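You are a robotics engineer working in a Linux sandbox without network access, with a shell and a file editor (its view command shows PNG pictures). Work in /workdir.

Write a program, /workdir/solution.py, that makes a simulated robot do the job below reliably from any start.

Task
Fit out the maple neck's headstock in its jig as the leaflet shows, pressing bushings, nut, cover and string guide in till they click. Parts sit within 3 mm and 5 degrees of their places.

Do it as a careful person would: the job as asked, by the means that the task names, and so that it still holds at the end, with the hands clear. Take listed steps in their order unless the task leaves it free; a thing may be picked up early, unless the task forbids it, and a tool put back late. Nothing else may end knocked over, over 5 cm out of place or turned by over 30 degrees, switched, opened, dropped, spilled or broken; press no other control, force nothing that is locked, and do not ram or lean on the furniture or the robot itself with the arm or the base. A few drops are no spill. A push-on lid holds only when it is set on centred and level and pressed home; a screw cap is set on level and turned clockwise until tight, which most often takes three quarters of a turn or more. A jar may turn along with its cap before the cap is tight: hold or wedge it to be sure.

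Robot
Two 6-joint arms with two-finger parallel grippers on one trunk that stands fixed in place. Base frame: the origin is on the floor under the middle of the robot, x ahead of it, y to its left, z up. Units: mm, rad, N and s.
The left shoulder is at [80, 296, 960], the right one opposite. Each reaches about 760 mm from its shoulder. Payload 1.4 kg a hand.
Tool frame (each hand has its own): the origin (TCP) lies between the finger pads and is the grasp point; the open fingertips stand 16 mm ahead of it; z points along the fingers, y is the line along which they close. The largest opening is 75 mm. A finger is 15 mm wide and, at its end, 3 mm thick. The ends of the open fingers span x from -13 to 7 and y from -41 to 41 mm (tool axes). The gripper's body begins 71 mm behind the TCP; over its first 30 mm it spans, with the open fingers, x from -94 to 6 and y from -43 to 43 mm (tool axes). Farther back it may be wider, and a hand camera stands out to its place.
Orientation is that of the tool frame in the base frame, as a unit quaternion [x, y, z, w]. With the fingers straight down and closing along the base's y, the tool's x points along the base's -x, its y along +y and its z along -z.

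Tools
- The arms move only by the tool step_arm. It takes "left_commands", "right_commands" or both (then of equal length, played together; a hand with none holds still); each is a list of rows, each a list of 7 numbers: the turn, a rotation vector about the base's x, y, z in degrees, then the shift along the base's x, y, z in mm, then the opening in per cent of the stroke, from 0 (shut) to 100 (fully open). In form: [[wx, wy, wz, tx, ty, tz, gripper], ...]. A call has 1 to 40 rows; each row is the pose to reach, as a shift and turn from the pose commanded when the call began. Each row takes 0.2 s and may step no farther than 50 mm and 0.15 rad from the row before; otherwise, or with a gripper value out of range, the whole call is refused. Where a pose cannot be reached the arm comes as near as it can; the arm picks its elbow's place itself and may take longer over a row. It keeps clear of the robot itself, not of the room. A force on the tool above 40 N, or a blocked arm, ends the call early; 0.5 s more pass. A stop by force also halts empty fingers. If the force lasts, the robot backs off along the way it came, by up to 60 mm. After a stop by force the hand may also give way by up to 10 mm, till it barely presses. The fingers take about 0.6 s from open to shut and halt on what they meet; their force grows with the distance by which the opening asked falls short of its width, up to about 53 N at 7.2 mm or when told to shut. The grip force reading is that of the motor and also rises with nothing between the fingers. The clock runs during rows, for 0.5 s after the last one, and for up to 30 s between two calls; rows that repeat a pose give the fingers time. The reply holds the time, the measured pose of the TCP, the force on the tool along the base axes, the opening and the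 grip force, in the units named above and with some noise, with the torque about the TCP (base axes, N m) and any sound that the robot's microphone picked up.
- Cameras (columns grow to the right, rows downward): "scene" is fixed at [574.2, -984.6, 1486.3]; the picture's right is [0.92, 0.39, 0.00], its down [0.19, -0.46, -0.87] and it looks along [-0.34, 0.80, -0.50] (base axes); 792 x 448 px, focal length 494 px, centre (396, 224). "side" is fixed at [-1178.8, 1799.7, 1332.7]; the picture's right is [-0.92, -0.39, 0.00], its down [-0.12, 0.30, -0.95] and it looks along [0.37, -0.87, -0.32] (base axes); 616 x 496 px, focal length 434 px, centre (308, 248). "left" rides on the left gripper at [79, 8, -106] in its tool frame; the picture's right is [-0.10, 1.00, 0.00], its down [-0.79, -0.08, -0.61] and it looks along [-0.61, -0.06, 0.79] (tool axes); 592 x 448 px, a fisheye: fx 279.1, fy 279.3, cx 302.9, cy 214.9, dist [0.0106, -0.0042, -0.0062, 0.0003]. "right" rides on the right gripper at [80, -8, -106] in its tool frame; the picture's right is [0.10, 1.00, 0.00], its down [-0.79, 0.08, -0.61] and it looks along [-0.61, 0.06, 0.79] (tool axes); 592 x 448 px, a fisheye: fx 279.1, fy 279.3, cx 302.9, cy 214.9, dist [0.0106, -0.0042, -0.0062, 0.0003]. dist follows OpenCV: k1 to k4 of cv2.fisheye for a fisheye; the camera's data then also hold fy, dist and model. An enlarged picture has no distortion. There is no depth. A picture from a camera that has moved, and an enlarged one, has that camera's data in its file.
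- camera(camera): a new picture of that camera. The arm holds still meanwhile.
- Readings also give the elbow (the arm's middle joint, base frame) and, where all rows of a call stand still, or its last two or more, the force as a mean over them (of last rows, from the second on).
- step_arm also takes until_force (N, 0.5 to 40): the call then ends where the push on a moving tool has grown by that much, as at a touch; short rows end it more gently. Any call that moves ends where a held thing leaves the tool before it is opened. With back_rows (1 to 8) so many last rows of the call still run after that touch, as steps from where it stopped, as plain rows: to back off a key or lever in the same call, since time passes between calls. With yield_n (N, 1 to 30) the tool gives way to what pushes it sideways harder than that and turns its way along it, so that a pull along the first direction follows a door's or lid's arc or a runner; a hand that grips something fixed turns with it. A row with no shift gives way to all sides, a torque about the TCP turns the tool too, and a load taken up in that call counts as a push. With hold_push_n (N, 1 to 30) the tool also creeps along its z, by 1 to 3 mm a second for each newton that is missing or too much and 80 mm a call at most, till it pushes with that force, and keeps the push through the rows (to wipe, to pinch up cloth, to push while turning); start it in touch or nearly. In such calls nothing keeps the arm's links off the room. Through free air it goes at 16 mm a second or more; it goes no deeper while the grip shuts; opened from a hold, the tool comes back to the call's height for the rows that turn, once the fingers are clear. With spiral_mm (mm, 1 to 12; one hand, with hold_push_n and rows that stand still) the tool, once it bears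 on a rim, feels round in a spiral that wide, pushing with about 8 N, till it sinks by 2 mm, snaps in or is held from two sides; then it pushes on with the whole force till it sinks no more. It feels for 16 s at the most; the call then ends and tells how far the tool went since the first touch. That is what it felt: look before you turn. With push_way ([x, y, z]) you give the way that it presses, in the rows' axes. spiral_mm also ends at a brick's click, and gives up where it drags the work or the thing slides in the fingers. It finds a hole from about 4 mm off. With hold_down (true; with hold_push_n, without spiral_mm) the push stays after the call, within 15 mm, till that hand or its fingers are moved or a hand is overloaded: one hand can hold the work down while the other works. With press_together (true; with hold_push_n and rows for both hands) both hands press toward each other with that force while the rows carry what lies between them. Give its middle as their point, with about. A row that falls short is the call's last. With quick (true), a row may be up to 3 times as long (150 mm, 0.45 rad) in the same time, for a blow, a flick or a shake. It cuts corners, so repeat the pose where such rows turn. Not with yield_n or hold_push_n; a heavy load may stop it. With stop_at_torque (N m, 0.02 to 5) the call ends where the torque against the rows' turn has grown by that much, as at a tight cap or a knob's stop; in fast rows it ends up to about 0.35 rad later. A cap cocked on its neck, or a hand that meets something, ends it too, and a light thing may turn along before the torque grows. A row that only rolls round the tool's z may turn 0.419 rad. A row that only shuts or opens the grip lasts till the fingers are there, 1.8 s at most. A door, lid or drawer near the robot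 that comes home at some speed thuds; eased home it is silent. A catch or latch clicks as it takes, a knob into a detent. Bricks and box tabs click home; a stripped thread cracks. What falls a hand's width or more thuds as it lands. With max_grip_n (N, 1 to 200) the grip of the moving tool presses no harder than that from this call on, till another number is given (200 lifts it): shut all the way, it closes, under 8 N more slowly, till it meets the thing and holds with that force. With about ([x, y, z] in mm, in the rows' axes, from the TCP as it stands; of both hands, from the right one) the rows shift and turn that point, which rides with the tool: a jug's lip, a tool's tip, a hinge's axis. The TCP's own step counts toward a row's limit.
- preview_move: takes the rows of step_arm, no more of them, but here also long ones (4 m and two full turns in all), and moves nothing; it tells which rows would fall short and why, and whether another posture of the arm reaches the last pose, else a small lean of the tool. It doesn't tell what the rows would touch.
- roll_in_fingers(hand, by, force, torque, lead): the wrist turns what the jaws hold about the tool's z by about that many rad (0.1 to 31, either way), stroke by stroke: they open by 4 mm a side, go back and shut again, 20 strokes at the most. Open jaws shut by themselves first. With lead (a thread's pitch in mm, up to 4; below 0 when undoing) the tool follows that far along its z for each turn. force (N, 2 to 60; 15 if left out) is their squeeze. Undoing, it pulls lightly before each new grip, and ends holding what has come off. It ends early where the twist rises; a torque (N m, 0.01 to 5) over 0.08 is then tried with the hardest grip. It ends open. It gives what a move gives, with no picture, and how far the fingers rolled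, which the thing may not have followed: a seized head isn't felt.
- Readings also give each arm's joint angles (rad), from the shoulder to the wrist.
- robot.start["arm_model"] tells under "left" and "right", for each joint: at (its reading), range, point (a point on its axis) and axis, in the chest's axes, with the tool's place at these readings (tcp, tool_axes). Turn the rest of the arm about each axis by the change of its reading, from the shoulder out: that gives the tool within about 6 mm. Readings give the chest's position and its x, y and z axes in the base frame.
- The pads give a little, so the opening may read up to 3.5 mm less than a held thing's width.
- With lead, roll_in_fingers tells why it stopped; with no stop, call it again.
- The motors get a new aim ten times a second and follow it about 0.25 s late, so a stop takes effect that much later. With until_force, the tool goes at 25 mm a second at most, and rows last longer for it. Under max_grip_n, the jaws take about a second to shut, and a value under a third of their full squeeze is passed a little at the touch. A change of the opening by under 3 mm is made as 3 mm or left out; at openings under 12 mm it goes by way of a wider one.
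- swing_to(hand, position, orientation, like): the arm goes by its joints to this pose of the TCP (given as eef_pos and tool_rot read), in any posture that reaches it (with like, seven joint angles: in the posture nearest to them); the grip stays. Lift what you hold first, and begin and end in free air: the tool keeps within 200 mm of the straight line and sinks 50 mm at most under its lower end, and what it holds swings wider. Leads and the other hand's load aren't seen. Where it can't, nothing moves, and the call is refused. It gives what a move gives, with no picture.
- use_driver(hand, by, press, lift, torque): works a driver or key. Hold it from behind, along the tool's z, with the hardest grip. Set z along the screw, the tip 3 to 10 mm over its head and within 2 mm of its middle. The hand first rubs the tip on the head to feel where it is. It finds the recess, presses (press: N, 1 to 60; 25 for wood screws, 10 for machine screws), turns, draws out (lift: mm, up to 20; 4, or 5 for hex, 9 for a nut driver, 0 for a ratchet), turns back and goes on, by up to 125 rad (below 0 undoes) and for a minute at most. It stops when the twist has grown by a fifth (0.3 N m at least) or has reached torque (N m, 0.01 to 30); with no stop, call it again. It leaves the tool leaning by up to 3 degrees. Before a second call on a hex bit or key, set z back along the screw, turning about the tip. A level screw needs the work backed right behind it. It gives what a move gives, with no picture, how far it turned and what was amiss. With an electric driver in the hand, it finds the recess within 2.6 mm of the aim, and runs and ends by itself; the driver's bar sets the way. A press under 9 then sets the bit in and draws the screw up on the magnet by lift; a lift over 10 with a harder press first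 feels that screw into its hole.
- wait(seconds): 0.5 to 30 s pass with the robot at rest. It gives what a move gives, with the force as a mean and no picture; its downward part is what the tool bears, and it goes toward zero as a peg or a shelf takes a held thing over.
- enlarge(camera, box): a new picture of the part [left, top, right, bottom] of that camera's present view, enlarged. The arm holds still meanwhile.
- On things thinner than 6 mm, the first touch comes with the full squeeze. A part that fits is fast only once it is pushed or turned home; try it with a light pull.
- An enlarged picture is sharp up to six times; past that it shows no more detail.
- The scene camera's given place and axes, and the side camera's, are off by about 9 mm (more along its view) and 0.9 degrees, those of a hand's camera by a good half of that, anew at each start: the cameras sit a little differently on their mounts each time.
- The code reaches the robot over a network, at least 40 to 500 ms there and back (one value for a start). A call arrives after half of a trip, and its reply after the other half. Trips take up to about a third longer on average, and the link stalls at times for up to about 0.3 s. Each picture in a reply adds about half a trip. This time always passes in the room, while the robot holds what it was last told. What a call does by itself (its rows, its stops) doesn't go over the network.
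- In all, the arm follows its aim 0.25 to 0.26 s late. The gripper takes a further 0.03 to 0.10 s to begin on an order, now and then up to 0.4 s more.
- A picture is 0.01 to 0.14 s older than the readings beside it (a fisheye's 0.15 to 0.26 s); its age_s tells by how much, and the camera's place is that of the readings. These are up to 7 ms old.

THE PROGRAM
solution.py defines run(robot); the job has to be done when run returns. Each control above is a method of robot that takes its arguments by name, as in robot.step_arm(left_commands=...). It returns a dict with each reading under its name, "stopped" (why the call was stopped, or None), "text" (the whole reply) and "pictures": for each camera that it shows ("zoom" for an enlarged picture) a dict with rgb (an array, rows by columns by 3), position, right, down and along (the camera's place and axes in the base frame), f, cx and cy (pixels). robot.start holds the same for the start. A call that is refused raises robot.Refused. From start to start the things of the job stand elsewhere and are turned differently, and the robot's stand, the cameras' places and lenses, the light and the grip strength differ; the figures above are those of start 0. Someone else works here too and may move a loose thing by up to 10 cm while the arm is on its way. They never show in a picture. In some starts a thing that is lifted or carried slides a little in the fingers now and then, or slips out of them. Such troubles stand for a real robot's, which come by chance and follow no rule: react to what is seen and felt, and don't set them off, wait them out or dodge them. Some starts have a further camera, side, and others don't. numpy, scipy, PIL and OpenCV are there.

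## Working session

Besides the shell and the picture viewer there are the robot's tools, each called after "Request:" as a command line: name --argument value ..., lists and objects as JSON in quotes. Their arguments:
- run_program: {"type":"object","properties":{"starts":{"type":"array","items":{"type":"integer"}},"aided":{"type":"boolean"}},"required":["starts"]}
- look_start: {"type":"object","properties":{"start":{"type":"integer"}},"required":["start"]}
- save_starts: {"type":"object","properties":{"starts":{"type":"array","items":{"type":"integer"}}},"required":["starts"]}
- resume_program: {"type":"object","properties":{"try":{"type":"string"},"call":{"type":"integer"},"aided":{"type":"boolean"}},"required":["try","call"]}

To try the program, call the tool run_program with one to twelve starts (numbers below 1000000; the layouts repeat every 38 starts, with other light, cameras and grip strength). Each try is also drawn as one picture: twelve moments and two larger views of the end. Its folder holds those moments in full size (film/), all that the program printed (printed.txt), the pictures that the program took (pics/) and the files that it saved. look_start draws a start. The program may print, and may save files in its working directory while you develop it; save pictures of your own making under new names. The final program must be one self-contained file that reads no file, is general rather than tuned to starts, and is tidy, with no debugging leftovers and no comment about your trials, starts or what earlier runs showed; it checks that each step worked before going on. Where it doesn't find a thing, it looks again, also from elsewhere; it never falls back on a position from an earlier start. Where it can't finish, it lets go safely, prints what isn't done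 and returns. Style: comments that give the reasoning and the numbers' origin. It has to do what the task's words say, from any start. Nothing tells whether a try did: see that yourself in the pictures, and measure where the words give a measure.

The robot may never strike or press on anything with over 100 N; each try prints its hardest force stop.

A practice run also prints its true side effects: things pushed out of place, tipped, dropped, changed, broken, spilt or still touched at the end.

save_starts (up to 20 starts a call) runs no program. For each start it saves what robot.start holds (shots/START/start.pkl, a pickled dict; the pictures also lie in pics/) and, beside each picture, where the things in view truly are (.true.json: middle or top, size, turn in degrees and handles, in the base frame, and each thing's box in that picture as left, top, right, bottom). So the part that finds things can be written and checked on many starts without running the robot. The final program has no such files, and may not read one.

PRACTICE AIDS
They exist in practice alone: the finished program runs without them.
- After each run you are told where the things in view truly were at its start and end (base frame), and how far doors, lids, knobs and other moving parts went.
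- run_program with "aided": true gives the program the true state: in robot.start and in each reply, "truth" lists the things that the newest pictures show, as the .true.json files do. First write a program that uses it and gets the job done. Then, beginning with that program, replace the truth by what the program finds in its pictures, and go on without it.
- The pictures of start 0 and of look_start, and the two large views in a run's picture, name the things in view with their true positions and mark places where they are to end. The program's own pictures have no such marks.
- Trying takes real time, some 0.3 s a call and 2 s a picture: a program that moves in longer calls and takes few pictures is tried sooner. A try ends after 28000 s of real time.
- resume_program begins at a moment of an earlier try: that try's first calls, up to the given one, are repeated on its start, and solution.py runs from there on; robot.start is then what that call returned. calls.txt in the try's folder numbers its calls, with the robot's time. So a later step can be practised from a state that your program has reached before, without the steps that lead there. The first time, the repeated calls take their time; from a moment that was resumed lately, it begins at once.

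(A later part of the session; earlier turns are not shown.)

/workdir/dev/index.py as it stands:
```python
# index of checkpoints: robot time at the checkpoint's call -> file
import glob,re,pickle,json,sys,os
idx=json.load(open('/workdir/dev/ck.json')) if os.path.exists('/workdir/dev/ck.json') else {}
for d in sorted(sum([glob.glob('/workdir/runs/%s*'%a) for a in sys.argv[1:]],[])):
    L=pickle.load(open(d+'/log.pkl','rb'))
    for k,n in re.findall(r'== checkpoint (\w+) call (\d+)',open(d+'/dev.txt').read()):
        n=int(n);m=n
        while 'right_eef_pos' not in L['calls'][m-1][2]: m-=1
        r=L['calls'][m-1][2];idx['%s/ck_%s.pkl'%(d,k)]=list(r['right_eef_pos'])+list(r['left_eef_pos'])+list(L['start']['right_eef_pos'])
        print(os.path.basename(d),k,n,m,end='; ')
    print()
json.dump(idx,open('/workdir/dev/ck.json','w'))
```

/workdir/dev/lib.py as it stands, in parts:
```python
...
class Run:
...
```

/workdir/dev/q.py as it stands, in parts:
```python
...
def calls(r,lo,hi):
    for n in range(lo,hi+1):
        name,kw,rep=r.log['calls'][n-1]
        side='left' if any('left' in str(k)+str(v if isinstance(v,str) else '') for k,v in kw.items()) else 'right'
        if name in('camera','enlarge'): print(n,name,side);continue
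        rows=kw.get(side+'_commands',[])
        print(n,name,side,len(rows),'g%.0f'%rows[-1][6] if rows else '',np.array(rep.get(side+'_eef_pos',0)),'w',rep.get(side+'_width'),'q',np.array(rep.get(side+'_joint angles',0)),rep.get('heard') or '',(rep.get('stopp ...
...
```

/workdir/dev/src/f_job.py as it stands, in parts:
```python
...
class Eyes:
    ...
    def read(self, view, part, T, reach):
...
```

```bash
cd /workdir; sed -n 222,345p runs/050_start47/dev.txt | cut -c1-200
```

```text
   base [-0.34 -0.94 -0.56 -0.22  0.19  0.18] 0.99 83
   post [-0.86  0.15 -0.02] 0.94 115
   land 3 [-0.85 -0.5  -0.42] [-1.67  0.08 -0.08]
   land   [1.81 0.98 2.42] [ 0.05 12.22 -0.05]
   touch  [ 0.35  0.2  -2.12] [-0.44 12.33 -0.22]
   slide  [-1.04 -0.5  -2.09] [-0.35 12.1  -0.04]
   right  [-1.03 -0.71 -6.11] [-0.35  0.18 -0.13]
   sink   [-0.55 -0.82 -6.92] [-0.3   0.22 -0.03]
   thread [-0.08 -1.27  2.85 -0.49  0.28  0.21]
   thread [-0.08 -1.52  2.37 -0.44  0.21 -0.21]
   line [-0.14 -0.6  -0.5  -0.12  0.17  0.04] 0.99 136
   see bushing [ 499.99 -251.8   781.56    7.09   -9.28  -58.91] 0.82 125
MISHAP the bushing does not stand in its hole
   see bushing [ 498.85 -252.04  780.77    0.16    0.06  -59.14] 0.95 130
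scan right [ 499.07 -251.73  740.  ] 10
   hint [645.07 -29.73 752.  ] [([649.0, -35.0, 748.0], 98, 0.45), ([647.0, -35.0, 745.0], 8, 0.4)]
   hint [ 668.07 -120.73  752.  ] [([672.0, -105.0, 745.0], 15, 0.31), ([668.0, -126.0, 747.0], 84, 0.31)]
   hint [ 461.07 -427.73  752.  ] [([479.0, -429.0, 746.0], 71, 0.33), ([478.0, -441.0, 744.0], 0, 0.21)]
   hint [ 433.07 -275.73  752.  ] [([442.0, -293.0, 768.0], 74, 0.6), ([439.0, -294.0, 769.0], 90, 0.32)]
   hint [ 433.07 -234.73  752.  ] [([439.0, -217.0, 768.0], 74, 0.57), ([438.0, -250.0, 770.0], 100, 0.36)]
   hint [ 485.07 -448.73  752.  ] [([483.0, -452.0, 746.0], 69, 0.48), ([478.0, -441.0, 744.0], 0, 0.2)]
   hint [ 484.07 -481.73  752.  ] [([481.0, -497.0, 746.0], 68, 0.61), ([480.0, -502.0, 744.0], 0, 0.15)]
   hint [ 444.07 -491.73  752.  ] [([440.0, -488.0, 746.0], 74, 0.48), ([448.0, -476.0, 748.0], 99, 0.38)]
   hint [ 470.07 -115.73  752.  ] []
   inspect bushing [ 493.87 -499.85  749.86 -145.73    0.35  104.02] [ 494.04 -498.89  749.71 -144.81    0.13  105.62] lean 109 0.48 0.48
   inspect bushing [ 440.57 -299.91  766.66  -55.3    55.65   79.54] [ 440.61 -300.83  767.43  -57.18   62.36   71.41] lean 71 0.45 0.38
   inspect bushing [ 439.42 -205.74  766.83   56.14   56.12  -75.73] [ 440.7  -204.87  767.66   64.3    57.94  -73.9 ] lean 73 0.41 0.35
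scan right [ 379.27 -314.02  740.  ] 10
   hint [ 442.27 -554.02  752.  ] [([443.0, -571.0, 747.0], 88, 0.4), ([445.0, -572.0, 746.0], 67, 0.38)]
   hint [ 481.27 -554.02  752.  ] [([485.0, -572.0, 747.0], 91, 0.39), ([485.0, -569.0, 746.0], 180, 0.32)]
   hint [ 440.27 -517.02  752.  ] [([439.0, -531.0, 746.0], 61, 0.47), ([442.0, -540.0, 746.0], 180, 0.22)]
   hint [ 444.27 -436.02  752.  ] [([466.0, -426.0, 746.0], 70, 0.33), ([469.0, -436.0, 748.0], 96, 0.31)]
   hint [ 503.27 -159.02  752.  ] [([495.0, -160.0, 754.0], 0, 0.23), ([467.0, -180.0, 790.0], 11, 0.25)]
   hint [ 480.27 -485.02  752.  ] [([477.0, -501.0, 745.0], 11, 0.24), ([480.0, -503.0, 747.0], 173, 0.24)]
   hint [ 481.27 -462.02  752.  ] [([481.0, -445.0, 746.0], 180, 0.24), ([477.0, -446.0, 745.0], 17, 0.24)]
scan right [ 376.56 -114.04  740.  ] 10
   hint [ 504.56 -183.04  752.  ] [([466.0, -177.0, 792.0], 170, 0.19), ([472.0, -171.0, 793.0], 101, 0.23)]
   hint [ 482.56 -119.04  752.  ] [([461.0, -105.0, 805.0], 86, 0.31)]
   hint [ 435.56 -241.04  752.  ] [([437.0, -248.0, 768.0], 62, 0.38), ([436.0, -247.0, 769.0], 174, 0.31)]
   hint [ 436.56 -281.04  752.  ] [([437.0, -284.0, 770.0], 168, 0.26), ([438.0, -286.0, 768.0], 57, 0.23)]
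   hint [ 469.56 -167.04  752.  ] [([470.0, -155.0, 756.0], 52, 0.38), ([476.0, -156.0, 758.0], 98, 0.16)]
   hint [481.56 -38.04 752.  ] [([457.0, -41.0, 804.0], 72, 0.47), ([455.0, -38.0, 806.0], 99, 0.23)]
   hint [478.56 124.96 752.  ] [([456.0, 67.0, 805.0], 89, 0.13)]
scan left [373.85  85.94 740.  ] 10
   hint [466.85 324.94 752.  ] [([438.0, 315.0, 789.0], 90, 0.39), ([471.0, 341.0, 746.0], 67, 0.26)]
   hint [466.85 302.94 752.  ] [([439.0, 262.0, 787.0], 11, 0.18), ([433.0, 275.0, 789.0], 85, 0.08)]
   hint [ 481.85 -154.06  752.  ] [([480.0, -141.0, 755.0], 11, 0.13)]
   hint [472.85 236.94 752.  ] [([447.0, 231.0, 804.0], 180, 0.22), ([447.0, 228.0, 804.0], 70, 0.28)]
   hint [476.85 137.94 752.  ] [([457.0, 121.0, 805.0], 84, 0.48), ([454.0, 136.0, 806.0], 96, 0.31)]
   hint [480.85 -12.06 752.  ] [([456.0, -2.0, 804.0], 68, 0.31), ([454.0, -3.0, 805.0], 85, 0.14)]
   hint [496.85 308.94 752.  ] [([511.0, 327.0, 744.0], 0, 0.36), ([502.0, 319.0, 754.0], 0, 0.34)]
   hint [478.85  29.94 752.  ] [([454.0, 39.0, 804.0], 74, 0.47), ([454.0, 24.0, 806.0], 106, 0.45)]
   hint [500.85  59.94 752.  ] [([517.0, 58.0, 757.0], 80, 0.49), ([516.0, 43.0, 758.0], 100, 0.44)]
   hint [350.85  55.94 752.  ] [([350.0, 64.0, 746.0], 70, 0.58), ([369.0, 40.0, 759.0], 96, 0.35)]
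   inspect bushing [345.89  60.35 744.35  -0.68  69.14   0.23] [344.74  63.85 745.41  -0.62  76.67   0.13] lean 69 0.47 0.46
scan left [371.13 285.92 740.  ] 10
   hint [467.13 299.92 752.  ] [([427.0, 311.0, 786.0], 0, 0.12), ([433.0, 308.0, 788.0], 66, 0.11)]
   hint [471.13 228.92 752.  ] [([447.0, 252.0, 805.0], 91, 0.26), ([445.0, 235.0, 803.0], 12, 0.14)]
   hint [489.13 337.92 752.  ] [([446.0, 329.0, 805.0], 87, 0.36), ([446.0, 329.0, 805.0], 174, 0.2)]
   hint [497.13 304.92 752.  ] [([452.0, 290.0, 805.0], 91, 0.53), ([512.0, 290.0, 744.0], 0, 0.4)]
   hint [498.13 274.92 752.  ] [([463.0, 280.0, 805.0], 87, 0.55), ([512.0, 291.0, 744.0], 0, 0.39)]
   hint [516.13 524.92 752.  ] [([524.0, 533.0, 747.0], 90, 0.31), ([523.0, 532.0, 747.0], 90, 0.31)]
   hint [432.13 460.92 752.  ] [([435.0, 463.0, 747.0], 90, 0.36), ([431.0, 460.0, 744.0], 0, 0.17)]
   hint [610.13 226.92 752.  ] [([609.0, 219.0, 746.0], 72, 0.46), ([603.0, 213.0, 748.0], 97, 0.39)]
   hint [476.13 111.92 752.  ] [([442.0, 144.0, 804.0], 53, 0.32), ([456.0, 127.0, 806.0], 103, 0.27)]
   hint [477.13  45.92 752.  ] [([453.0, 72.0, 804.0], 180, 0.14)]
   inspect bushing [468.68 271.78 802.16  48.99  53.78 -81.78] [468.79 268.38 802.72  56.97  59.32 -81.47] lean 66 0.50 0.29
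   inspect bushing [ 447.59  280.34  806.18  134.39    0.91 -119.06] [ 446.43  277.89  805.11  126.69    1.38 -126.4 ] lean 97 0.57 0.47
scan right [ 269.28 -315.52  740.  ] 10
   hint [ 477.28 -555.52  752.  ] [([483.0, -567.0, 746.0], 68, 0.38), ([483.0, -568.0, 746.0], 180, 0.31)]
   hint [ 438.28 -555.52  752.  ] [([442.0, -569.0, 746.0], 180, 0.38), ([441.0, -571.0, 747.0], 83, 0.39)]
   hint [ 435.28 -494.52  752.  ] [([434.0, -475.0, 746.0], 56, 0.4), ([432.0, -478.0, 745.0], 12, 0.23)]
   hint [ 436.28 -521.52  752.  ] [([437.0, -536.0, 746.0], 56, 0.49), ([438.0, -538.0, 747.0], 171, 0.25)]
   hint [ 474.28 -439.52  752.  ] [([475.0, -441.0, 746.0], 180, 0.3), ([461.0, -426.0, 746.0], 69, 0.35)]
   hint [ 465.28 -162.52  752.  ] []
scan right [ 266.57 -115.54  740.  ] 10
   hint [196.57 -68.54 752.  ] [([200.0, -86.0, 748.0], 101, 0.34), ([196.0, -86.0, 746.0], 180, 0.16)]
   hint [ 196.57 -116.54  752.  ] [([200.0, -118.0, 748.0], 102, 0.51), ([194.0, -118.0, 746.0], 77, 0.47)]
   hint [ 198.57 -222.54  752.  ] [([195.0, -232.0, 746.0], 77, 0.39), ([202.0, -231.0, 748.0], 102, 0.32)]
   hint [ 199.57 -316.54  752.  ] [([203.0, -312.0, 748.0], 102, 0.51), ([199.0, -326.0, 746.0], 180, 0.27)]
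   hint [ 199.57 -355.54  752.  ] [([197.0, -370.0, 746.0], 77, 0.53), ([203.0, -368.0, 748.0], 101, 0.34)]
   hint [195.57 -30.54 752.  ] [([193.0, -46.0, 746.0], 77, 0.33), ([200.0, -46.0, 748.0], 101, 0.32)]
   hint [498.57 123.46 752.  ] [([445.0, 93.0, 804.0], 180, 0.15), ([501.0, 132.0, 756.0], 71, 0.11)]
   inspect bushing [ 209.89 -378.64  748.32 -134.98   -1.56  119.03] [ 212.92 -379.48  747.61 -130.57   -1.56  123.88] lean 97 0.49 0.44
   inspect bushing [ 189.58 -129.22  744.71   -0.45   71.67    0.32] [ 189.94 -130.97  745.03   -0.41   73.85    0.55] lean 72 0.36 0.47
   inspect bushing [ 213.97 -325.75  746.21  121.79    0.58 -131.82] [ 209.01 -326.32  747.92  134.52    0.61 -118.84] lean 85 0.33 0.49
scan left [263.86  84.45 740.  ] 10
   hint [195.86 -29.55 752.  ] [([193.0, -48.0, 747.0], 78, 0.48), ([200.0, -46.0, 748.0], 101, 0.36)]
   hint [194.86  54.45 752.  ] [([191.0, 72.0, 747.0], 78, 0.5), ([198.0, 72.0, 748.0], 101, 0.37)]
   hint [193.86  98.45 752.  ] [([191.0, 98.0, 746.0], 78, 0.53), ([198.0, 105.0, 748.0], 101, 0.5)]
   hint [192.86 172.45 752.  ] [([196.0, 193.0, 748.0], 101, 0.33), ([193.0, 174.0, 746.0], 180, 0.17)]
   hint [492.86 113.45 752.  ] [([451.0, 114.0, 805.0], 91, 0.34), ([514.0, 116.0, 747.0], 92, 0.33)]
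   hint [494.86  59.45 752.  ] [([448.0, 65.0, 805.0], 80, 0.5), ([449.0, 53.0, 805.0], 79, 0.43)]
   hint [496.86  32.45 752.  ] [([510.0, 27.0, 756.0], 75, 0.46), ([448.0, 53.0, 805.0], 79, 0.42)]
   hint [492.86 154.45 752.  ] [([450.0, 155.0, 805.0], 79, 0.46), ([504.0, 165.0, 757.0], 79, 0.43)]
   hint [347.86 118.45 752.  ] [([362.0, 127.0, 759.0], 86, 0.31), ([357.0, 129.0, 758.0], 180, 0.15)]
   #426 left hand out of reach, approached as far as the arm can: row 10 (row 10: the arm would meet the robot's body; short by 16.0 mm and 0.105 rad)
   #429 left hand out of reach, approached as far as the arm can: row 3 (row 3: the arm would meet the robot's body; short by 32.0 mm and 0.105 rad)
scan left [261.14 284.43 740.  ] 10
   hint [465.14 278.43 752.  ] [([430.0, 301.0, 788.0], 68, 0.08)]
   hint [175.14 218.43 752.  ] [([178.0, 203.0, 746.0], 79, 0.43), ([178.0, 201.0, 747.0], 90, 0.3)]
   hint [421.14 515.43 752.  ] [([416.0, 501.0, 746.0], 57, 0.22), ([418.0, 499.0, 746.0], 180, 0.02)]
   hint [148.14 148.43 752.  ] [([148.0, 152.0, 747.0], 84, 0.58), ([147.0, 151.0, 747.0], 80, 0.46)]
   hint [367.14 374.43 752.  ] [([373.0, 353.0, 759.0], 89, 0.2), ([369.0, 371.0, 758.0], 180, 0.15)]
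   hint [347.14 126.43 752.  ] [([359.0, 133.0, 756.0], 0, 0.17), ([346.0, 133.0, 746.0], 66, 0.31)]
   hint [350.14  44.43 752.  ] [([352.0, 36.0, 746.0], 68, 0.43), ([354.0, 34.0, 745.0], 13, 0.36)]
   hint [500.14 272.43 752.  ] [([458.0, 281.0, 805.0], 85, 0.59), ([458.0, 281.0, 805.0], 82, 0.5)]
   hint [425.14  79.43 752.  ] [([427.0, 86.0, 746.0], 180, 0.13), ([427.0, 80.0, 744.0], 0, 0.1)]
   inspect bushing [ 448.45  280.57  805.71  130.9     0.93 -123.03] [ 447.46  278.3   806.42  135.34    0.84 -117.77] lean 94 0.63 0.58
   #446 left hand out of reach, approached as far as the arm can: row 17 (row 17: the arm would meet the robot's body; short by 24.0 mm and 0.122 rad)
scan right [ 489.26 -312.53  740.  ] 10
   hint [ 669.26 -169.53  752.  ] [([672.0, -175.0, 747.0], 91, 0.49), ([676.0, -172.0, 748.0], 156, 0.48)]
   hint [ 666.26 -110.53  752.  ] [([673.0, -98.0, 745.0], 15, 0.4), ([674.0, -96.0, 748.0], 96, 0.4)]
   hint [ 483.26 -508.53  752.  ] [([481.0, -527.0, 746.0], 69, 0.48), ([482.0, -506.0, 746.0], 180, 0.28)]
scan right [ 486.55 -112.55  740.  ] 10
   hint [ 470.55 -133.55  752.  ] []
   hint [678.55  32.45 752.  ] [([688.0, 54.0, 746.0], 56, 0.4), ([688.0, 20.0, 746.0], 180, 0.3)]
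   hint [ 496.55 -185.55  752.  ] [([476.0, -174.0, 793.0], 96, 0.36), ([482.0, -171.0, 791.0], 59, 0.32)]
   hint [697.55  76.45 752.  ] [([707.0, 92.0, 748.0], 169, 0.49), ([713.0, 93.0, 745.0], 11, 0.4)]
scan left [483.84  87.43 740.  ] 10
   hint [643.84 -52.57 752.  ] [([642.0, -65.0, 746.0], 69, 0.51), ([647.0, -63.0, 745.0], 13, 0.43)]
   hint [ 663.84 -152.57  752.  ] [([668.0, -147.0, 746.0], 75, 0.39), ([670.0, -158.0, 745.0], 7, 0.37)]
   hint [ 662.84 -129.57  752.  ] [([667.0, -114.0, 746.0], 76, 0.47), ([672.0, -125.0, 746.0], 180, 0.36)]
   hint [684.84  42.43 752.  ] [([692.0, 48.0, 747.0], 95, 0.41), ([689.0, 49.0, 746.0], 75, 0.35)]
```

```bash
cd /workdir; cat dev/src/d_arm.py
```

```text
# --------------------------------------------------------------------------- calibration

class Sighting:
    def __init__(self, names, miss, root):
        self.names, self.miss, self.root, self.slopes = names, miss, root, None

    def rest(self):
        """What the sighting still misses by, in standard deviations."""
        return self.root @ self.miss()


class Calibration:
    """Least squares over everything the hand cameras have seen of the neck, the jig and the fingers.

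    The arms read some mm and degrees off, differently at each start. The unknowns are named
    blocks of numbers: each arm's errors and the poses of the things that serve as landmarks.
    """

    def __init__(self):
        self.value, self.prior, self.sightings = {}, {}, []

    def add(self, name, mean, spread):
        self.value[name] = np.array(mean, float)
        self.prior[name] = np.array(mean, float), np.array(spread, float)

    def slopes(self, names, miss):
        base, columns = miss(), []
        for name in names:
            value = self.value[name]
            for k in range(len(value)):
                value[k] += 1e-4
                columns.append((miss() - base) / 1e-4)
                value[k] -= 1e-4
        return np.array(columns).T

    def observe(self, names, miss, covariance):
        """`miss()` should be zero, within `covariance`, once the blocks `names` are right."""
        self.sightings.append(Sighting(names, miss, np.linalg.inv(np.linalg.cholesky(covariance))))
        for sighting in self.sightings[-8:]:  # older ones' slopes have settled
            sighting.slopes = self.slopes(sighting.names, sighting.rest)
        ends = dict(zip(self.value, np.cumsum([len(v) for v in self.value.values()])))
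        index = {name: np.arange(end - len(self.value[name]), end) for name, end in ends.items()}
        mean, spread = (np.concatenate(column) for column in zip(*self.prior.values()))
        for round_ in range(4):
            normal = np.diag(spread ** -2)
            pull = (mean - np.concatenate(list(self.value.values()))) / spread ** 2
            for sighting in self.sightings:
                where, rest = np.concatenate([index[name] for name in sighting.names]), sighting.rest()
                # A sighting that stays far off (a bad fit) loses its say.
                weight = 1 if round_ == 0 and sighting is self.sightings[-1] else 1 / (1 + (rest @ rest / 25) ** 2)
                normal[np.ix_(where, where)] += weight * sighting.slopes.T @ sighting.slopes
                pull[where] -= weight * sighting.slopes.T @ rest
            step = np.linalg.solve(normal, pull)
            for name in self.value:
                self.value[name] += step[index[name]]
        return norm(self.sightings[-1].rest())


# --------------------------------------------------------------------------- the arms

def hand_at(place, tilt=0.0, yaw=0.0, lean=0.0):
    """A tool pose: fingers down and closing along y, tilted outward, leaning sideways, then turned."""
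    return shift(*place) @ spin(z=yaw) @ spin(x=lean) @ spin(y=180 - tilt)


class Arm:
    """One arm with its camera. Poses given to it and read from it are true ones, as calibrated."""

    JOINTS = [0, 1, 3, 4, 5, 6]  # the third of the seven listed joints is a dummy
    # Measured by moving each joint to and fro: a joint stops this far (rad) short of its aim,
    FRICTION = np.array([4.3, 20, 9, 9, 8.3, 7.3]) / 1000
    DROOP = np.array([0, 3.2, 3, 0.4, 0, 0]) / 1000  # and its weight carries it this much farther down.
    STIFFNESS = np.array([80, 80, 80, 10, 10, 10])  # N m / rad, from pressing on the bench

    def __init__(self, robot, side, calibration):
        self.robot, self.side, self.calibration = robot, side, calibration
        start, model = robot.start, robot.start['arm_model'][side]
        chest = shift(*start['chest position'])
        self.home = np.array(model['at'])[self.JOINTS]
        self.limits = np.array(model['range'])[self.JOINTS]
        self.limits[2, 0] = 0.24  # here the elbow is stretched out
        self.pivots = carry(chest, model['point'])[self.JOINTS]
        self.axes = unit(np.array(model['axis'])[self.JOINTS])
        self.twists = np.zeros((6, 4, 4))  # each joint's motion as a matrix, for Rodrigues' formula
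        self.twists[:, :3, :3] = np.cross(np.eye(3), self.axes[:, None])
        self.twists[:, :3, 3] = np.cross(self.pivots, self.axes)
        self.tool_home = chest @ pose(model['tcp'], Rotation.from_matrix(np.transpose(model['tool_axes'])).as_rotvec())
        self.q = self.q_aim = self.home
        self.aim = None  # the pose last commanded, in the robot's own terms; None while unknown
        self.sense = np.zeros(6)  # which way each joint moved last
        self.opening, self.load, self.force = 75.0, 0.0, np.zeros(3)  # mm, N, N
        self.held = None  # the pose, in the tool's frame, of what the hand holds
        self.part, self.pinched = None, 0.0  # that part, and the opening that was read on it
        self.clicked = False
        self.partner = None  # the other arm
        self.take(start)
        self.lens = start['pictures'][side]
        axes = Rotation.from_matrix(np.transpose([self.lens[k] for k in ('right', 'down', 'along')]))
        self.mount = inv(self.forward(self.q)[0]) @ pose(self.lens['position'], axes.as_rotvec())
        # The errors: joint zeros, sag for each 100 mm of lever, play, the base's pose, the camera's.
        calibration.add(side, np.r_[[0] * 6, 0, 2, -0.5, 4, 4, 0, -2.8, -0.8, -0.3, 0, -1, -1, [0] * 12] / 1000,
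                        np.r_[[0.03] * 6, [0.002] * 6, [0.001] * 6, 4, 4, 10, 0.02, 0.02, 0.005, [5] * 3, [0.015] * 3])

    # ---- the robot's own model

    def forward(self, q):
        """The tool's pose at these joint angles (one set or many), and how it moves with each joint."""
        angle = (q - self.home)[..., None, None]
        links = np.eye(4) + np.sin(angle) * self.twists + (1 - np.cos(angle)) * (self.twists @ self.twists)
        chain = np.stack(list(itertools.accumulate(np.moveaxis(links, -3, 0), np.matmul)), -3)
        T = chain[..., 5, :, :] @ self.tool_home
        axes = (chain[..., :3, :3] @ self.axes[..., None])[..., 0]
        pivots = (chain[..., :3, :3] @ self.pivots[..., None])[..., 0] + chain[..., :3, 3]
        return T, np.swapaxes(np.concatenate([np.cross(axes, T[..., None, :3, 3] - pivots), axes], -1), -1, -2)

    def inverse(self, T, q=None, within=0.05):
        """Joint angles that come `within` so many mm of the pose(s), starting from `q`; NaN where there are none."""
        if q is None:
            out = T[..., :2, 3] - self.pivots[0, :2]
            bearing = np.arctan2(out[..., 1], out[..., 0])
            roll = wrap(bearing - np.arctan2(-T[..., 0, 1], T[..., 1, 1]), 2 * np.pi)
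            side = self.axes[0, 2]  # the left arm's angles count the other way round
            q = np.stack(np.broadcast_arrays(side * bearing, 0.6, 1.4, 0.9, np.pi / 2, side * roll), -1)
        weight = np.repeat([1, 200], 3)
        for _ in range(25):
            now, jacobian = self.forward(q)
            miss, jacobian = gap(now, T) * weight, jacobian * weight[:, None]
            if np.all(norm(miss) < 0.01):
                break
            across = np.swapaxes(jacobian, -1, -2)
            damping = (1 + 80 * norm(miss))[..., None, None] * np.eye(6)  # keeps it steady where the pose is out of reach
            q = q + np.linalg.solve(across @ jacobian + damping, across @ miss[..., None])[..., 0]
            q = np.clip(q, *(self.limits + (-0.1, 0.1)).T)  # true angles may lie beyond the read ones
        return np.where(norm(miss)[..., None] < within, q, np.nan)

    # ---- the calibrated model

    def slip(self, q, sense):
        """How far the true joint angles lie from the readings `q`."""
        zero, sag, play = self.calibration.value[self.side][:18].reshape(3, 6)
        T, jacobian = self.forward(q)
        middle = T[..., :3, :3] @ (-44, 0, -100)  # of the hand, whose weight bends the arm
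        lever = jacobian[..., 4, :] * middle[..., :1] - jacobian[..., 3, :] * middle[..., 1:2] - jacobian[..., 2, :]
        return zero + sag * lever / 100 + play * sense

    def base(self):
        shoulder = shift(*self.pivots[0])
        return shoulder @ nudge(self.calibration.value[self.side][18:24]) @ inv(shoulder)

    def camera_mount(self):
        return self.mount @ nudge(self.calibration.value[self.side][24:])

    def state(self):
        """The joint readings, and toward which side the motors pull."""
        # No weight loads the base joint, so it stays on the side of its play that it last moved to.
        return self.q, np.r_[self.sense[0], np.tanh((self.q_aim - self.q) / 0.003)[1:]]

    def tool(self, state=None):
        q, sense = state or self.state()
        return self.base() @ self.forward(q + self.slip(q, sense))[0]

    def camera(self, state=None):
        return self.tool(state) @ self.camera_mount()

    def angles(self, T, within=0.05):
        """True joint angles for true pose(s); NaN if out of reach."""
        return self.inverse(inv(self.base()) @ T, within=within)

    def room(self, T):
        """How far (rad) the joints would stay from their stops at the pose(s); below 0 if out of reach."""
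        q = np.nan_to_num(self.angles(T), nan=9.0)
        q = q - self.slip(q, 0)
        # Two more things count as stops. With the elbow under 0.5 rad the hand lies several mm off its
        # reading. With the wrist within 175 mm of the arm's base, the camera may meet that base.
        wrist = norm((T @ (0, 0, -115, 1))[..., :2] - self.pivots[0, :2])
        return np.min([*np.moveaxis(np.minimum(q - self.limits[:, 0], self.limits[:, 1] - q), -1, 0),
                       q[..., 2] - 0.5, (wrist - 175) / 100], 0)

    # ---- moving

    def call(self, control, **arguments):
        try:
            reply = getattr(self.robot, control)(**arguments)
        except self.robot.Refused as refusal:
            raise Failure(f'{control} was refused: {refusal}') from None
        self.clicked |= any(sound in str(reply.get('heard')) for sound in ('snap', 'click'))
        return reply

    def take(self, reply):
        read = pose(reply[self.side + '_eef_pos'], Rotation.from_quat(reply[self.side + '_tool_rot']).as_rotvec())
        coarse = np.array(reply[self.side + '_joint angles'])[self.JOINTS]
        fine = self.inverse(read, coarse)  # the pose is read finer than the angles are
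        self.q = coarse if np.isnan(fine[0]) else fine
        self.width = reply[self.side + '_width']

    def swing(self, q):
        """Go to joint readings `q` by the robot's own planner. The commanded pose is known afterward."""
        T = self.forward(q)[0]
        self.take(self.call('swing_to', hand=self.side, position=T[:3, 3].tolist(), like=np.insert(q, 2, 0).tolist(),
                            orientation=Rotation.from_matrix(T[:3, :3]).as_quat().tolist()))
        self.aim, self.q_aim = T, q

    def aims(self, path, force=(0, 0, 0), point=(0, 0, 0)):
        """The joint aims that make the arm run through true joint angles `path` in spite of its friction.

        On top of that it bears its load, and pushes with `force` (N) at `point` (tool frame).
        """
        path, far = np.array(path), self.q + self.slip(*self.state())
        senses = []
        for q in path:
            back = (q - far) * self.sense < -0.0015
            self.sense = np.where(back | (self.sense == 0), np.sign(q - far), self.sense)
            far = np.where((q - far) * self.sense > 0, q, far)
            senses.append(self.sense)
        T, jacobian = self.forward(path)
        force = np.broadcast_to(force, (len(path), 3))
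        self.force, force = force[-1], force + (0, 0, self.load)
        wrench = np.c_[force, np.cross(T[:, :3, :3] @ point, force)]
        bend = (wrench[:, None] @ jacobian)[:, 0] / 1000 / self.STIFFNESS
        aims = path - self.slip(path, np.array(senses)) + self.FRICTION * senses - self.DROOP + bend
        return list(np.clip(aims, *(self.limits + (0.01, -0.01)).T))

    def through(self, poses):
        """True joint angles for a list of poses, or for the nearest ones where these are just out of reach."""
        path = self.angles(np.array(poses), within=15)
        if np.isnan(path).any():
            raise Failure(f'the {self.side} arm cannot reach {poses[-1][:3, 3].round()}')
        return list(path)

    def line(self, start, goal, step):
        return self.through(between(start, goal, step))

    def way_to(self, goal, height):
        """True joint angles that rise to `height`, cross over and come down to the goal."""
        here = self.tool()
        above = [raised(T, max(0, height - T[2, 3])) for T in (here, goal)]
        up, down = self.line(here, above[0], 15), self.line(above[1], goal, 15)
        over = self.through(above[1:])[0]
        across = np.linspace(up[-1], over - (0.015, 0, 0, 0, 0, 0), 60)  # the base always comes from one side
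        way = gap(*(self.forward(q)[0] for q in (across[:-1], across[1:])))
        count = int(max(norm(way[:, :3]).sum() / 35, norm(way[:, 3:]).sum() / 0.12)) + 2
        across = np.linspace(across[0], across[-1], count)
        T, jacobian = self.forward(across)
        # Joints that move evenly let the hand sink midway. The shoulder makes up for it.
        across[:, 1] += (np.linspace(T[0, 2, 3], T[-1, 2, 3], count) - T[:, 2, 3]) / jacobian[:, 2, 1]
        return [*up, *across, across[-1], over, *down]  # the corners come twice, as the arm would cut them

    def rows(self, aims):
        """Rows for step_arm that command these joint aims, and the poses they stand for."""
        poses = self.forward(np.array(aims))[0]
        way = gap(self.aim, poses)
        opening = np.full(len(way), np.clip(self.opening / 0.75, 0, 100))
        return np.c_[np.degrees(way[:, 3:]), way[:, :3], opening].tolist(), poses

    def run(self, aims):
        run_arms({self: aims})

    def move(self, goal, step=20.0):
        aims = self.aims(self.line(self.tool(), goal, step))
        self.run(aims + aims[-1:] * 3)

    def travel(self, goal, height):
        aims = self.aims(self.way_to(goal, height))
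        self.run(aims + aims[-1:] * 3)

    def land(self, goal, point, within, rise=6.0):
        """Come down on a pose till `point` (tool frame) stops about `within` mm (level, upright) of its place.

        The joints stick and slip, so small corrections don't work: each landing is off by about
        1 mm at random, and the remedy is another landing. The hand rocks by 2 degrees on the
        way, so that every joint moves and takes up its play.
        """
        place, bias = carry(goal, point), np.zeros(3)
        rocks = np.array([shift(*place + (0, 0, rise)) @ pose(turn=turn) @ shift(*-place) @ goal
                          for turn in itertools.product((-0.03, 0, 0.03), repeat=3)])
        travel = np.nan_to_num(self.angles(goal) - self.angles(rocks))
        rock = rocks[np.minimum(travel[:, 0], np.abs(travel).min(1)).argmax()]  # the base comes from its usual side
        for count in range(1, 15):
            above = shift(*bias) @ rock
            aims = self.aims(self.line(self.tool(), above, 12) + self.through([above])
                             + self.line(above, shift(*bias) @ goal, 4))
            self.run(aims + aims[-1:])
            miss = place - carry(self.tool(), point)
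            print('   land', count, miss, bias) if count == 14 else None  # DEV
            if np.all((norm(miss[:2]), abs(miss[2])) < np.multiply(within, 0.9 + 0.1 * count)):
                print('   land', count, miss, bias)  # DEV
                return
            bias = np.clip(bias + miss / min(count + 0.5, 4), -3.5, 3.5)
        raise Failure(f'the {self.side} hand is kept from its place')

    def push(self, goal, force, point, rows=4):
        """Move toward a pose while the force (N) at `point` (tool frame) changes to `force`, and keep it."""
        forces = np.linspace(self.force, force, rows + 1)[1:]
        aims = self.aims(self.through(between(self.tool(), goal, count=rows)), forces, point)
        self.run(aims + aims[-1:])

    def ease(self):
        """Take the push off, without moving."""
        self.force = np.zeros(3)
        self.run(list(np.linspace(self.q_aim, self.q, 3)[1:]))

    def grip(self, opening):
        self.opening = opening
        self.run([self.q_aim])

    # ---- looking

    def look(self, points=None):
        """A picture: the camera's whole view, or the part that holds `points`, enlarged."""
        T = self.camera()
        if points is None:
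            picture = self.call('camera', camera=self.side)['pictures'][self.side]
        else:
            pixels = to_pixels(self.lens, carry(inv(T), points))
            size = self.lens['rgb'].shape[1::-1]
            half = np.clip(np.ptp(pixels, axis=0).max() / 2, 40, 170)
            middle = np.clip((pixels.min(0) + pixels.max(0)) / 2, half, np.array(size) - half)
            box = np.r_[middle - half, middle + half].tolist()
            picture = self.call('enlarge', camera=self.side, box=box)['pictures']['zoom']
        view = View(picture, T)
        view.arm, view.state, view.tool, view.width = self, self.state(), self.tool(), self.width
        return view

    def mount_miss(self, seen):
        return six_of(self.camera_mount() @ seen)

    def sight_fingers(self):
        """Learn where the camera sits from the fingertips, which must stand against a light ground."""
        shape = fingers(round(self.width, 1))
        view = self.look(carry(self.tool(), [(0, side * (self.width / 2 + 12), 0) for side in (-1, 1)]))
        view.T = self.camera_mount()
        fit = Fit(shape, [view], np.eye(4), (3, 3, 3, 0.02, 0.02, 0.02), 3.0)
        if fit.support > 0.6:
            covariance = np.linalg.inv(fit.info + np.eye(6) * 1e-3) + np.diag([0.1] * 3 + [0.005] * 3) ** 2
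            self.calibration.observe([self.side], functools.partial(self.mount_miss, inv(view.T) @ fit.T), covariance)
        return fit


def run_arms(plans):
    """Command each arm's joint aims (lists of one length), one to a row."""
    plans = {arm: np.array([arm.q_aim, *aims]) for arm, aims in plans.items()}
    ways = np.array([gap(*(arm.forward(q)[0] for q in (aims[:-1], aims[1:]))) for arm, aims in plans.items()])
    turns = np.array([np.abs(np.diff(aims, axis=0)).max(1) for aims in plans.values()])
    # A row may step 50 mm and 0.15 rad.
    counts = np.max([norm(ways[..., :3]) / 45, norm(ways[..., 3:]) / 0.135, turns / 0.25], (0, 1)).astype(int) + 1
    plans = {arm: np.vstack([np.linspace(a, b, count + 1)[1:] for a, b, count in zip(aims, aims[1:], counts)])
             for arm, aims in plans.items()}
    for first in range(0, counts.sum(), 40):
        commands = {}
        for arm, aims in plans.items():
            commands[arm.side + '_commands'], poses = arm.rows(aims[first:first + 40])
            arm.next_aim = poses[-1], aims[first:first + 40][-1]
        reply = arm.call('step_arm', **commands)
        for arm in plans:
            arm.take(reply)
            arm.aim, arm.q_aim = arm.next_aim
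        if reply['stopped'] or 'out of reach' in reply['text']:
            for arm in arm, arm.partner:  # a stop changes the commanded poses of both
                arm.take(reply)
                arm.swing(arm.aims([arm.q + arm.slip(*arm.state())])[0])
            raise Stopped(f"a move was stopped: {reply['stopped'] or 'out of reach'}")


def hide_fingers(view, margin=1.5):
    view.cover(fingers(round(view.width, 1)), view.tool, margin)
    view.cover(PALM, view.tool)
    return view
```

```bash
cd /workdir; python3 dev/index.py 050 2>&1 | tail -15; cat dev/q.py; cat dev/x40.py; cat dev/xres.py; grep -n "robot's body\|out of reach" runs/0[45]*/dev.txt | cut -c1-220 | head -30
```

```text
050_start10 1 78 71; 050_start10 2 196 195; 050_start10 3 251 250; 050_start10 4 575 574; 050_start10 5 628 627; 050_start10 6 679 678; 050_start10 7 714 713; 
050_start38 1 85 83; 050_start38 2 224 223; 050_start38 3 277 276; 050_start38 4 624 623; 050_start38 5 680 679; 050_start38 6 735 734; 050_start38 7 787 786; 
050_start4 1 78 71; 050_start4 2 189 188; 050_start4 3 236 235; 050_start4 4 594 593; 050_start4 5 633 632; 050_start4 6 686 685; 050_start4 7 726 725; 
050_start40 1 107 105; 050_start40 2 245 244; 050_start40 3 301 300; 050_start40 4 680 679; 050_start40 5 725 724; 050_start40 6 782 781; 050_start40 7 828 827; 
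050_start41 1 78 71; 050_start41 2 195 194; 050_start41 3 247 246; 050_start41 4 601 600; 050_start41 5 652 651; 050_start41 6 707 706; 050_start41 7 745 744; 
050_start44 1 78 71; 050_start44 2 229 228; 050_start44 3 279 278; 050_start44 4 642 641; 050_start44 5 731 730; 050_start44 6 814 813; 050_start44 7 856 855; 
050_start46 1 78 71; 050_start46 2 189 188; 050_start46 3 239 238; 050_start46 4 528 527; 050_start46 5 567 566; 050_start46 6 605 604; 050_start46 7 643 642; 
050_start47 1 78 71; 050_start47 2 189 188; 050_start47 3 244 243; 
050_start49 1 78 71; 050_start49 2 190 189; 050_start49 3 245 244; 050_start49 4 665 664; 050_start49 5 702 701; 050_start49 6 739 738; 050_start49 7 778 777; 
050_start51 1 78 71; 050_start51 2 188 187; 050_start51 3 243 242; 050_start51 4 609 608; 050_start51 5 649 648; 050_start51 6 690 689; 050_start51 7 730 729; 
050_start55 1 78 71; 050_start55 2 195 194; 050_start55 3 252 251; 050_start55 4 595 594; 050_start55 5 641 640; 050_start55 6 700 699; 050_start55 7 741 740; 
050_start8 1 78 71; 050_start8 2 195 194; 050_start8 3 247 246; 050_start8 4 579 578; 050_start8 5 619 618; 050_start8 6 655 654; 050_start8 7 693 692; 
exec(open('/workdir/dev/lib.py').read())
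def calls(r,lo,hi):
    for n in range(lo,hi+1):
        name,kw,rep=r.log['calls'][n-1]
        side='left' if any('left' in str(k)+str(v if isinstance(v,str) else '') for k,v in kw.items()) else 'right'
        if name in('camera','enlarge'): print(n,name,side);continue
        rows=kw.get(side+'_commands',[])
        print(n,name,side,len(rows),'g%.0f'%rows[-1][6] if rows else '',np.array(rep.get(side+'_eef_pos',0)),'w',rep.get(side+'_width'),'q',np.array(rep.get(side+'_joint angles',0)),rep.get('heard') or '',(rep.get('stopped') or '')[:60])
def truth(r,n,name):
    t=r.log['calls'][n-1][2].get('truth') or []
    return [x for x in t if name in x['name']]

def run(robot):
    job=resumed(robot)
    try:
        job.lower_neck()
        checkpoint(job,'3')
    except Failure as f: print('Trouble',f)

def resumed(robot):
    import json
    idx=json.load(open('/workdir/dev/ck.json'));s=robot.start
    if 'right_eef_pos' not in s: s=robot.wait(seconds=0.5)
    me=np.r_[s['right_eef_pos'],s['left_eef_pos']]
    path=min(idx,key=lambda p:norm(np.array(idx[p][:6])-me));print('restore',path,norm(np.array(idx[path][:6])-me))
    job=restore(robot,path);job.right.partner,job.left.partner=job.left,job.right
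    return job
runs/042_start9/dev.txt:16:   #38 left hand out of reach, approached as far as the arm can: row 8 (row 8: the arm would meet the robot's body; short by 2.0 mm and 0.087 rad)
runs/042_start9/dev.txt:18:   #40 left hand out of reach, approached as far as the arm can: row 14 (row 14: the arm would meet the robot's body; short by 13.0 mm and 0.07 rad)
runs/042_start9/dev.txt:20:   #42 left hand out of reach, approached as far as the arm can: row 1 (row 1: the arm would meet the robot's body; short by 8.0 mm and 0.122 rad)
runs/042_start9/dev.txt:22:   #44 left hand out of reach, approached as far as the arm can: row 1 (row 1: the arm would meet the robot's body; short by 9.0 mm and 0.122 rad)
runs/042_start9/dev.txt:24:   #46 left hand out of reach, approached as far as the arm can: row 1 (row 1: the arm would meet the robot's body; short by 17.0 mm and 0.122 rad)
runs/042_start9/dev.txt:26:   #48 left hand out of reach, approached as far as the arm can: row 3 (row 3: joint 6 at its end (1 is at the shoulder); short by 18.0 mm and 0.052 rad)
runs/047_start5/dev.txt:122:   #176 right hand out of reach, approached as far as the arm can: row 6 (row 6: joint 4 at its end (1 is at the shoulder); short by 8.0 mm and 0.0 rad)
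runs/047_start5/dev.txt:123:MISHAP a move was stopped: out of reach
runs/047_start5/dev.txt:124:   #179 right hand out of reach, approached as far as the arm can: row 2 (row 2: joint 4 at its end (1 is at the shoulder); short by 8.0 mm and 0.0 rad)
runs/047_start5/dev.txt:125:Trouble with the machine heads: a move was stopped: out of reach.
runs/047_start5/dev.txt:146:    raise Stopped(f"a move was stopped: {reply['stopped'] or 'out of reach'}")
runs/047_start5/dev.txt:147:<run_path>.Stopped: a move was stopped: out of reach
runs/047_start5/dev.txt:177:    raise Stopped(f"a move was stopped: {reply['stopped'] or 'out of reach'}")
runs/047_start5/dev.txt:178:<run_path>.Stopped: a move was stopped: out of reach
runs/047_start5/dev.txt:179:   #182 right hand out of reach, approached as far as the arm can: row 2 (row 2: joint 4 at its end (1 is at the shoulder); short by 11.0 mm and 0.0 rad)
runs/050_start47/dev.txt:318:   #426 left hand out of reach, approached as far as the arm can: row 10 (row 10: the arm would meet the robot's body; short by 16.0 mm and 0.105 rad)
runs/050_start47/dev.txt:319:   #429 left hand out of reach, approached as far as the arm can: row 3 (row 3: the arm would meet the robot's body; short by 32.0 mm and 0.105 rad)
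runs/050_start47/dev.txt:331:   #446 left hand out of reach, approached as far as the arm can: row 17 (row 17: the arm would meet the robot's body; short by 24.0 mm and 0.122 rad)
runs/050_start47/dev.txt:351:   #472 left hand out of reach, approached as far as the arm can: row 2 (row 2: joint 4 at its end (1 is at the shoulder); short by 10.0 mm and 0.035 rad)
runs/050_start51/dev.txt:221:   #296 right hand out of reach, approached as far as the arm can: row 6 (row 6: the arm is stretched; short by 19.0 mm and 0.035 rad)
```

```bash
cd /workdir; cat > /tmp/a.py <<'E'
exec(open('/workdir/dev/q.py').read())
r=Run('runs/050_start47')
calls(r,422,431);calls(r,444,448);calls(r,470,474)
r=Run('runs/050_start51')
calls(r,292,299)
E
python3 /tmp/a.py | cut -c1-220; sed -n 215,226p runs/050_start51/dev.txt | cut -c1-200
```

```text
422 enlarge left
423 enlarge left
424 enlarge left
425 enlarge left
426 step_arm left 16 g97 [203.8  86.8 847.5] w 73.1 q [0.95 0.15 0.   2.2  0.69 1.59 0.2 ]  
427 swing_to left 0  [203.5  87.5 845.9] w 73.1 q [0.95 0.16 0.   2.2  0.69 1.59 0.2 ]  
428 swing_to right 0  [ 300.1 -398.4  956.5] w 24.1 q [-0.35  0.11  0.    1.8   1.22  1.58 -0.23]  
429 step_arm left 9 g97 [202.7  88.1 844.6] w 73.1 q [0.95 0.16 0.   2.2  0.69 1.59 0.2 ]  
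430 swing_to left 0  0 w None q 0  
431 step_arm left 16 g97 [267.2 311.1 980.9] w 73.1 q [-0.05 -0.02  0.    1.85  1.37  1.59  0.07]  
444 step_arm left 22 g97 [480.7 312.5 905.4] w 73.1 q [-0.07  0.66  0.    1.23  1.17  1.64  0.74]  
445 enlarge left
446 step_arm left 23 g97 [195.2 156.4 856.5] w 73.1 q [ 0.79 -0.01  0.    2.34  0.79  1.58  0.18]  
447 swing_to left 0  0 w None q 0  
448 step_arm left 18 g97 [340.3 422.9 981.8] w 73.1 q [-0.38  0.26  0.    1.51  1.33  1.6  -0.12]  
470 enlarge left
471 enlarge left
472 step_arm left 19 g97 [ 489.6  112.8 1008.8] w 73.1 q [0.38 0.79 0.   0.59 1.51 1.68 0.84]  
473 swing_to left 0  [ 489.8  110.  1002.7] w 73.1 q [0.39 0.8  0.   0.6  1.5  1.68 0.84]  
474 swing_to right 0  [ 302.4 -397.7  954.6] w 24.1 q [-0.34  0.11  0.    1.81  1.21  1.58 -0.23]  
292 step_arm right 3 g11 [ 641.4 -263.5  805. ] w 7.7 q [0.07 1.09 0.   0.91 0.62 1.6  0.04]  
293 step_arm right 2 g11 [ 640.9 -263.9  803.3] w 7.7 q [0.07 1.09 0.   0.91 0.63 1.61 0.04]  
294 step_arm right 2 g11 [ 639.9 -263.2  801.6] w 7.7 q [0.07 1.1  0.   0.91 0.63 1.61 0.04]  
295 step_arm right 2 g11 [ 636.  -262.9  793.5] w 7.7 q [0.07 1.11 0.   0.91 0.64 1.62 0.04] snap 
296 step_arm right 7 g11 [ 731.6 -262.5  925.8] w 7.7 q [0.06 1.25 0.   0.28 0.72 1.59 0.03]  
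297 swing_to right 0  [ 732.2 -262.6  927.4] w 7.7 q [0.06 1.25 0.   0.28 0.72 1.59 0.03]  
298 swing_to left 0  [317.6 395.5 956.9] w 23.8 q [-0.33  0.1   0.    1.8   1.16  1.53 -0.3 ]  
299 enlarge right
   land 8 [-0.38  1.31 -0.3 ] [1.87 0.8  2.84]
   press 9 [-0.98  0.38 -2.42] False tilt 30
   press 14 [-1.49 -0.26 -4.11] False tilt 30
   press 19 [-2.57  0.15 -5.81] False tilt 30
   #295 heard: snap
   press 25 [ -6.72   0.21 -13.91] True tilt 30
   #296 right hand out of reach, approached as far as the arm can: row 6 (row 6: the arm is stretched; short by 19.0 mm and 0.035 rad)
   line [0. 0. 0. 0. 0. 0.] 0.00 0
   seated bushing [0. 0. 0. 0. 0. 0.] 0.00 0
move bushing [515.01 163.7  751.93   0.02   0.09   1.31] cost 2.05 left [400.66   1.94 739.46   0.     0.   -30.  ] False tilt 5 lean 0
   see bushing [512.65 164.66 751.93   0.05   0.15   1.31] 0.99 155
   land 5 [-0.82 -0.16 -0.64] [ 0.39 -1.91  0.9 ]
```

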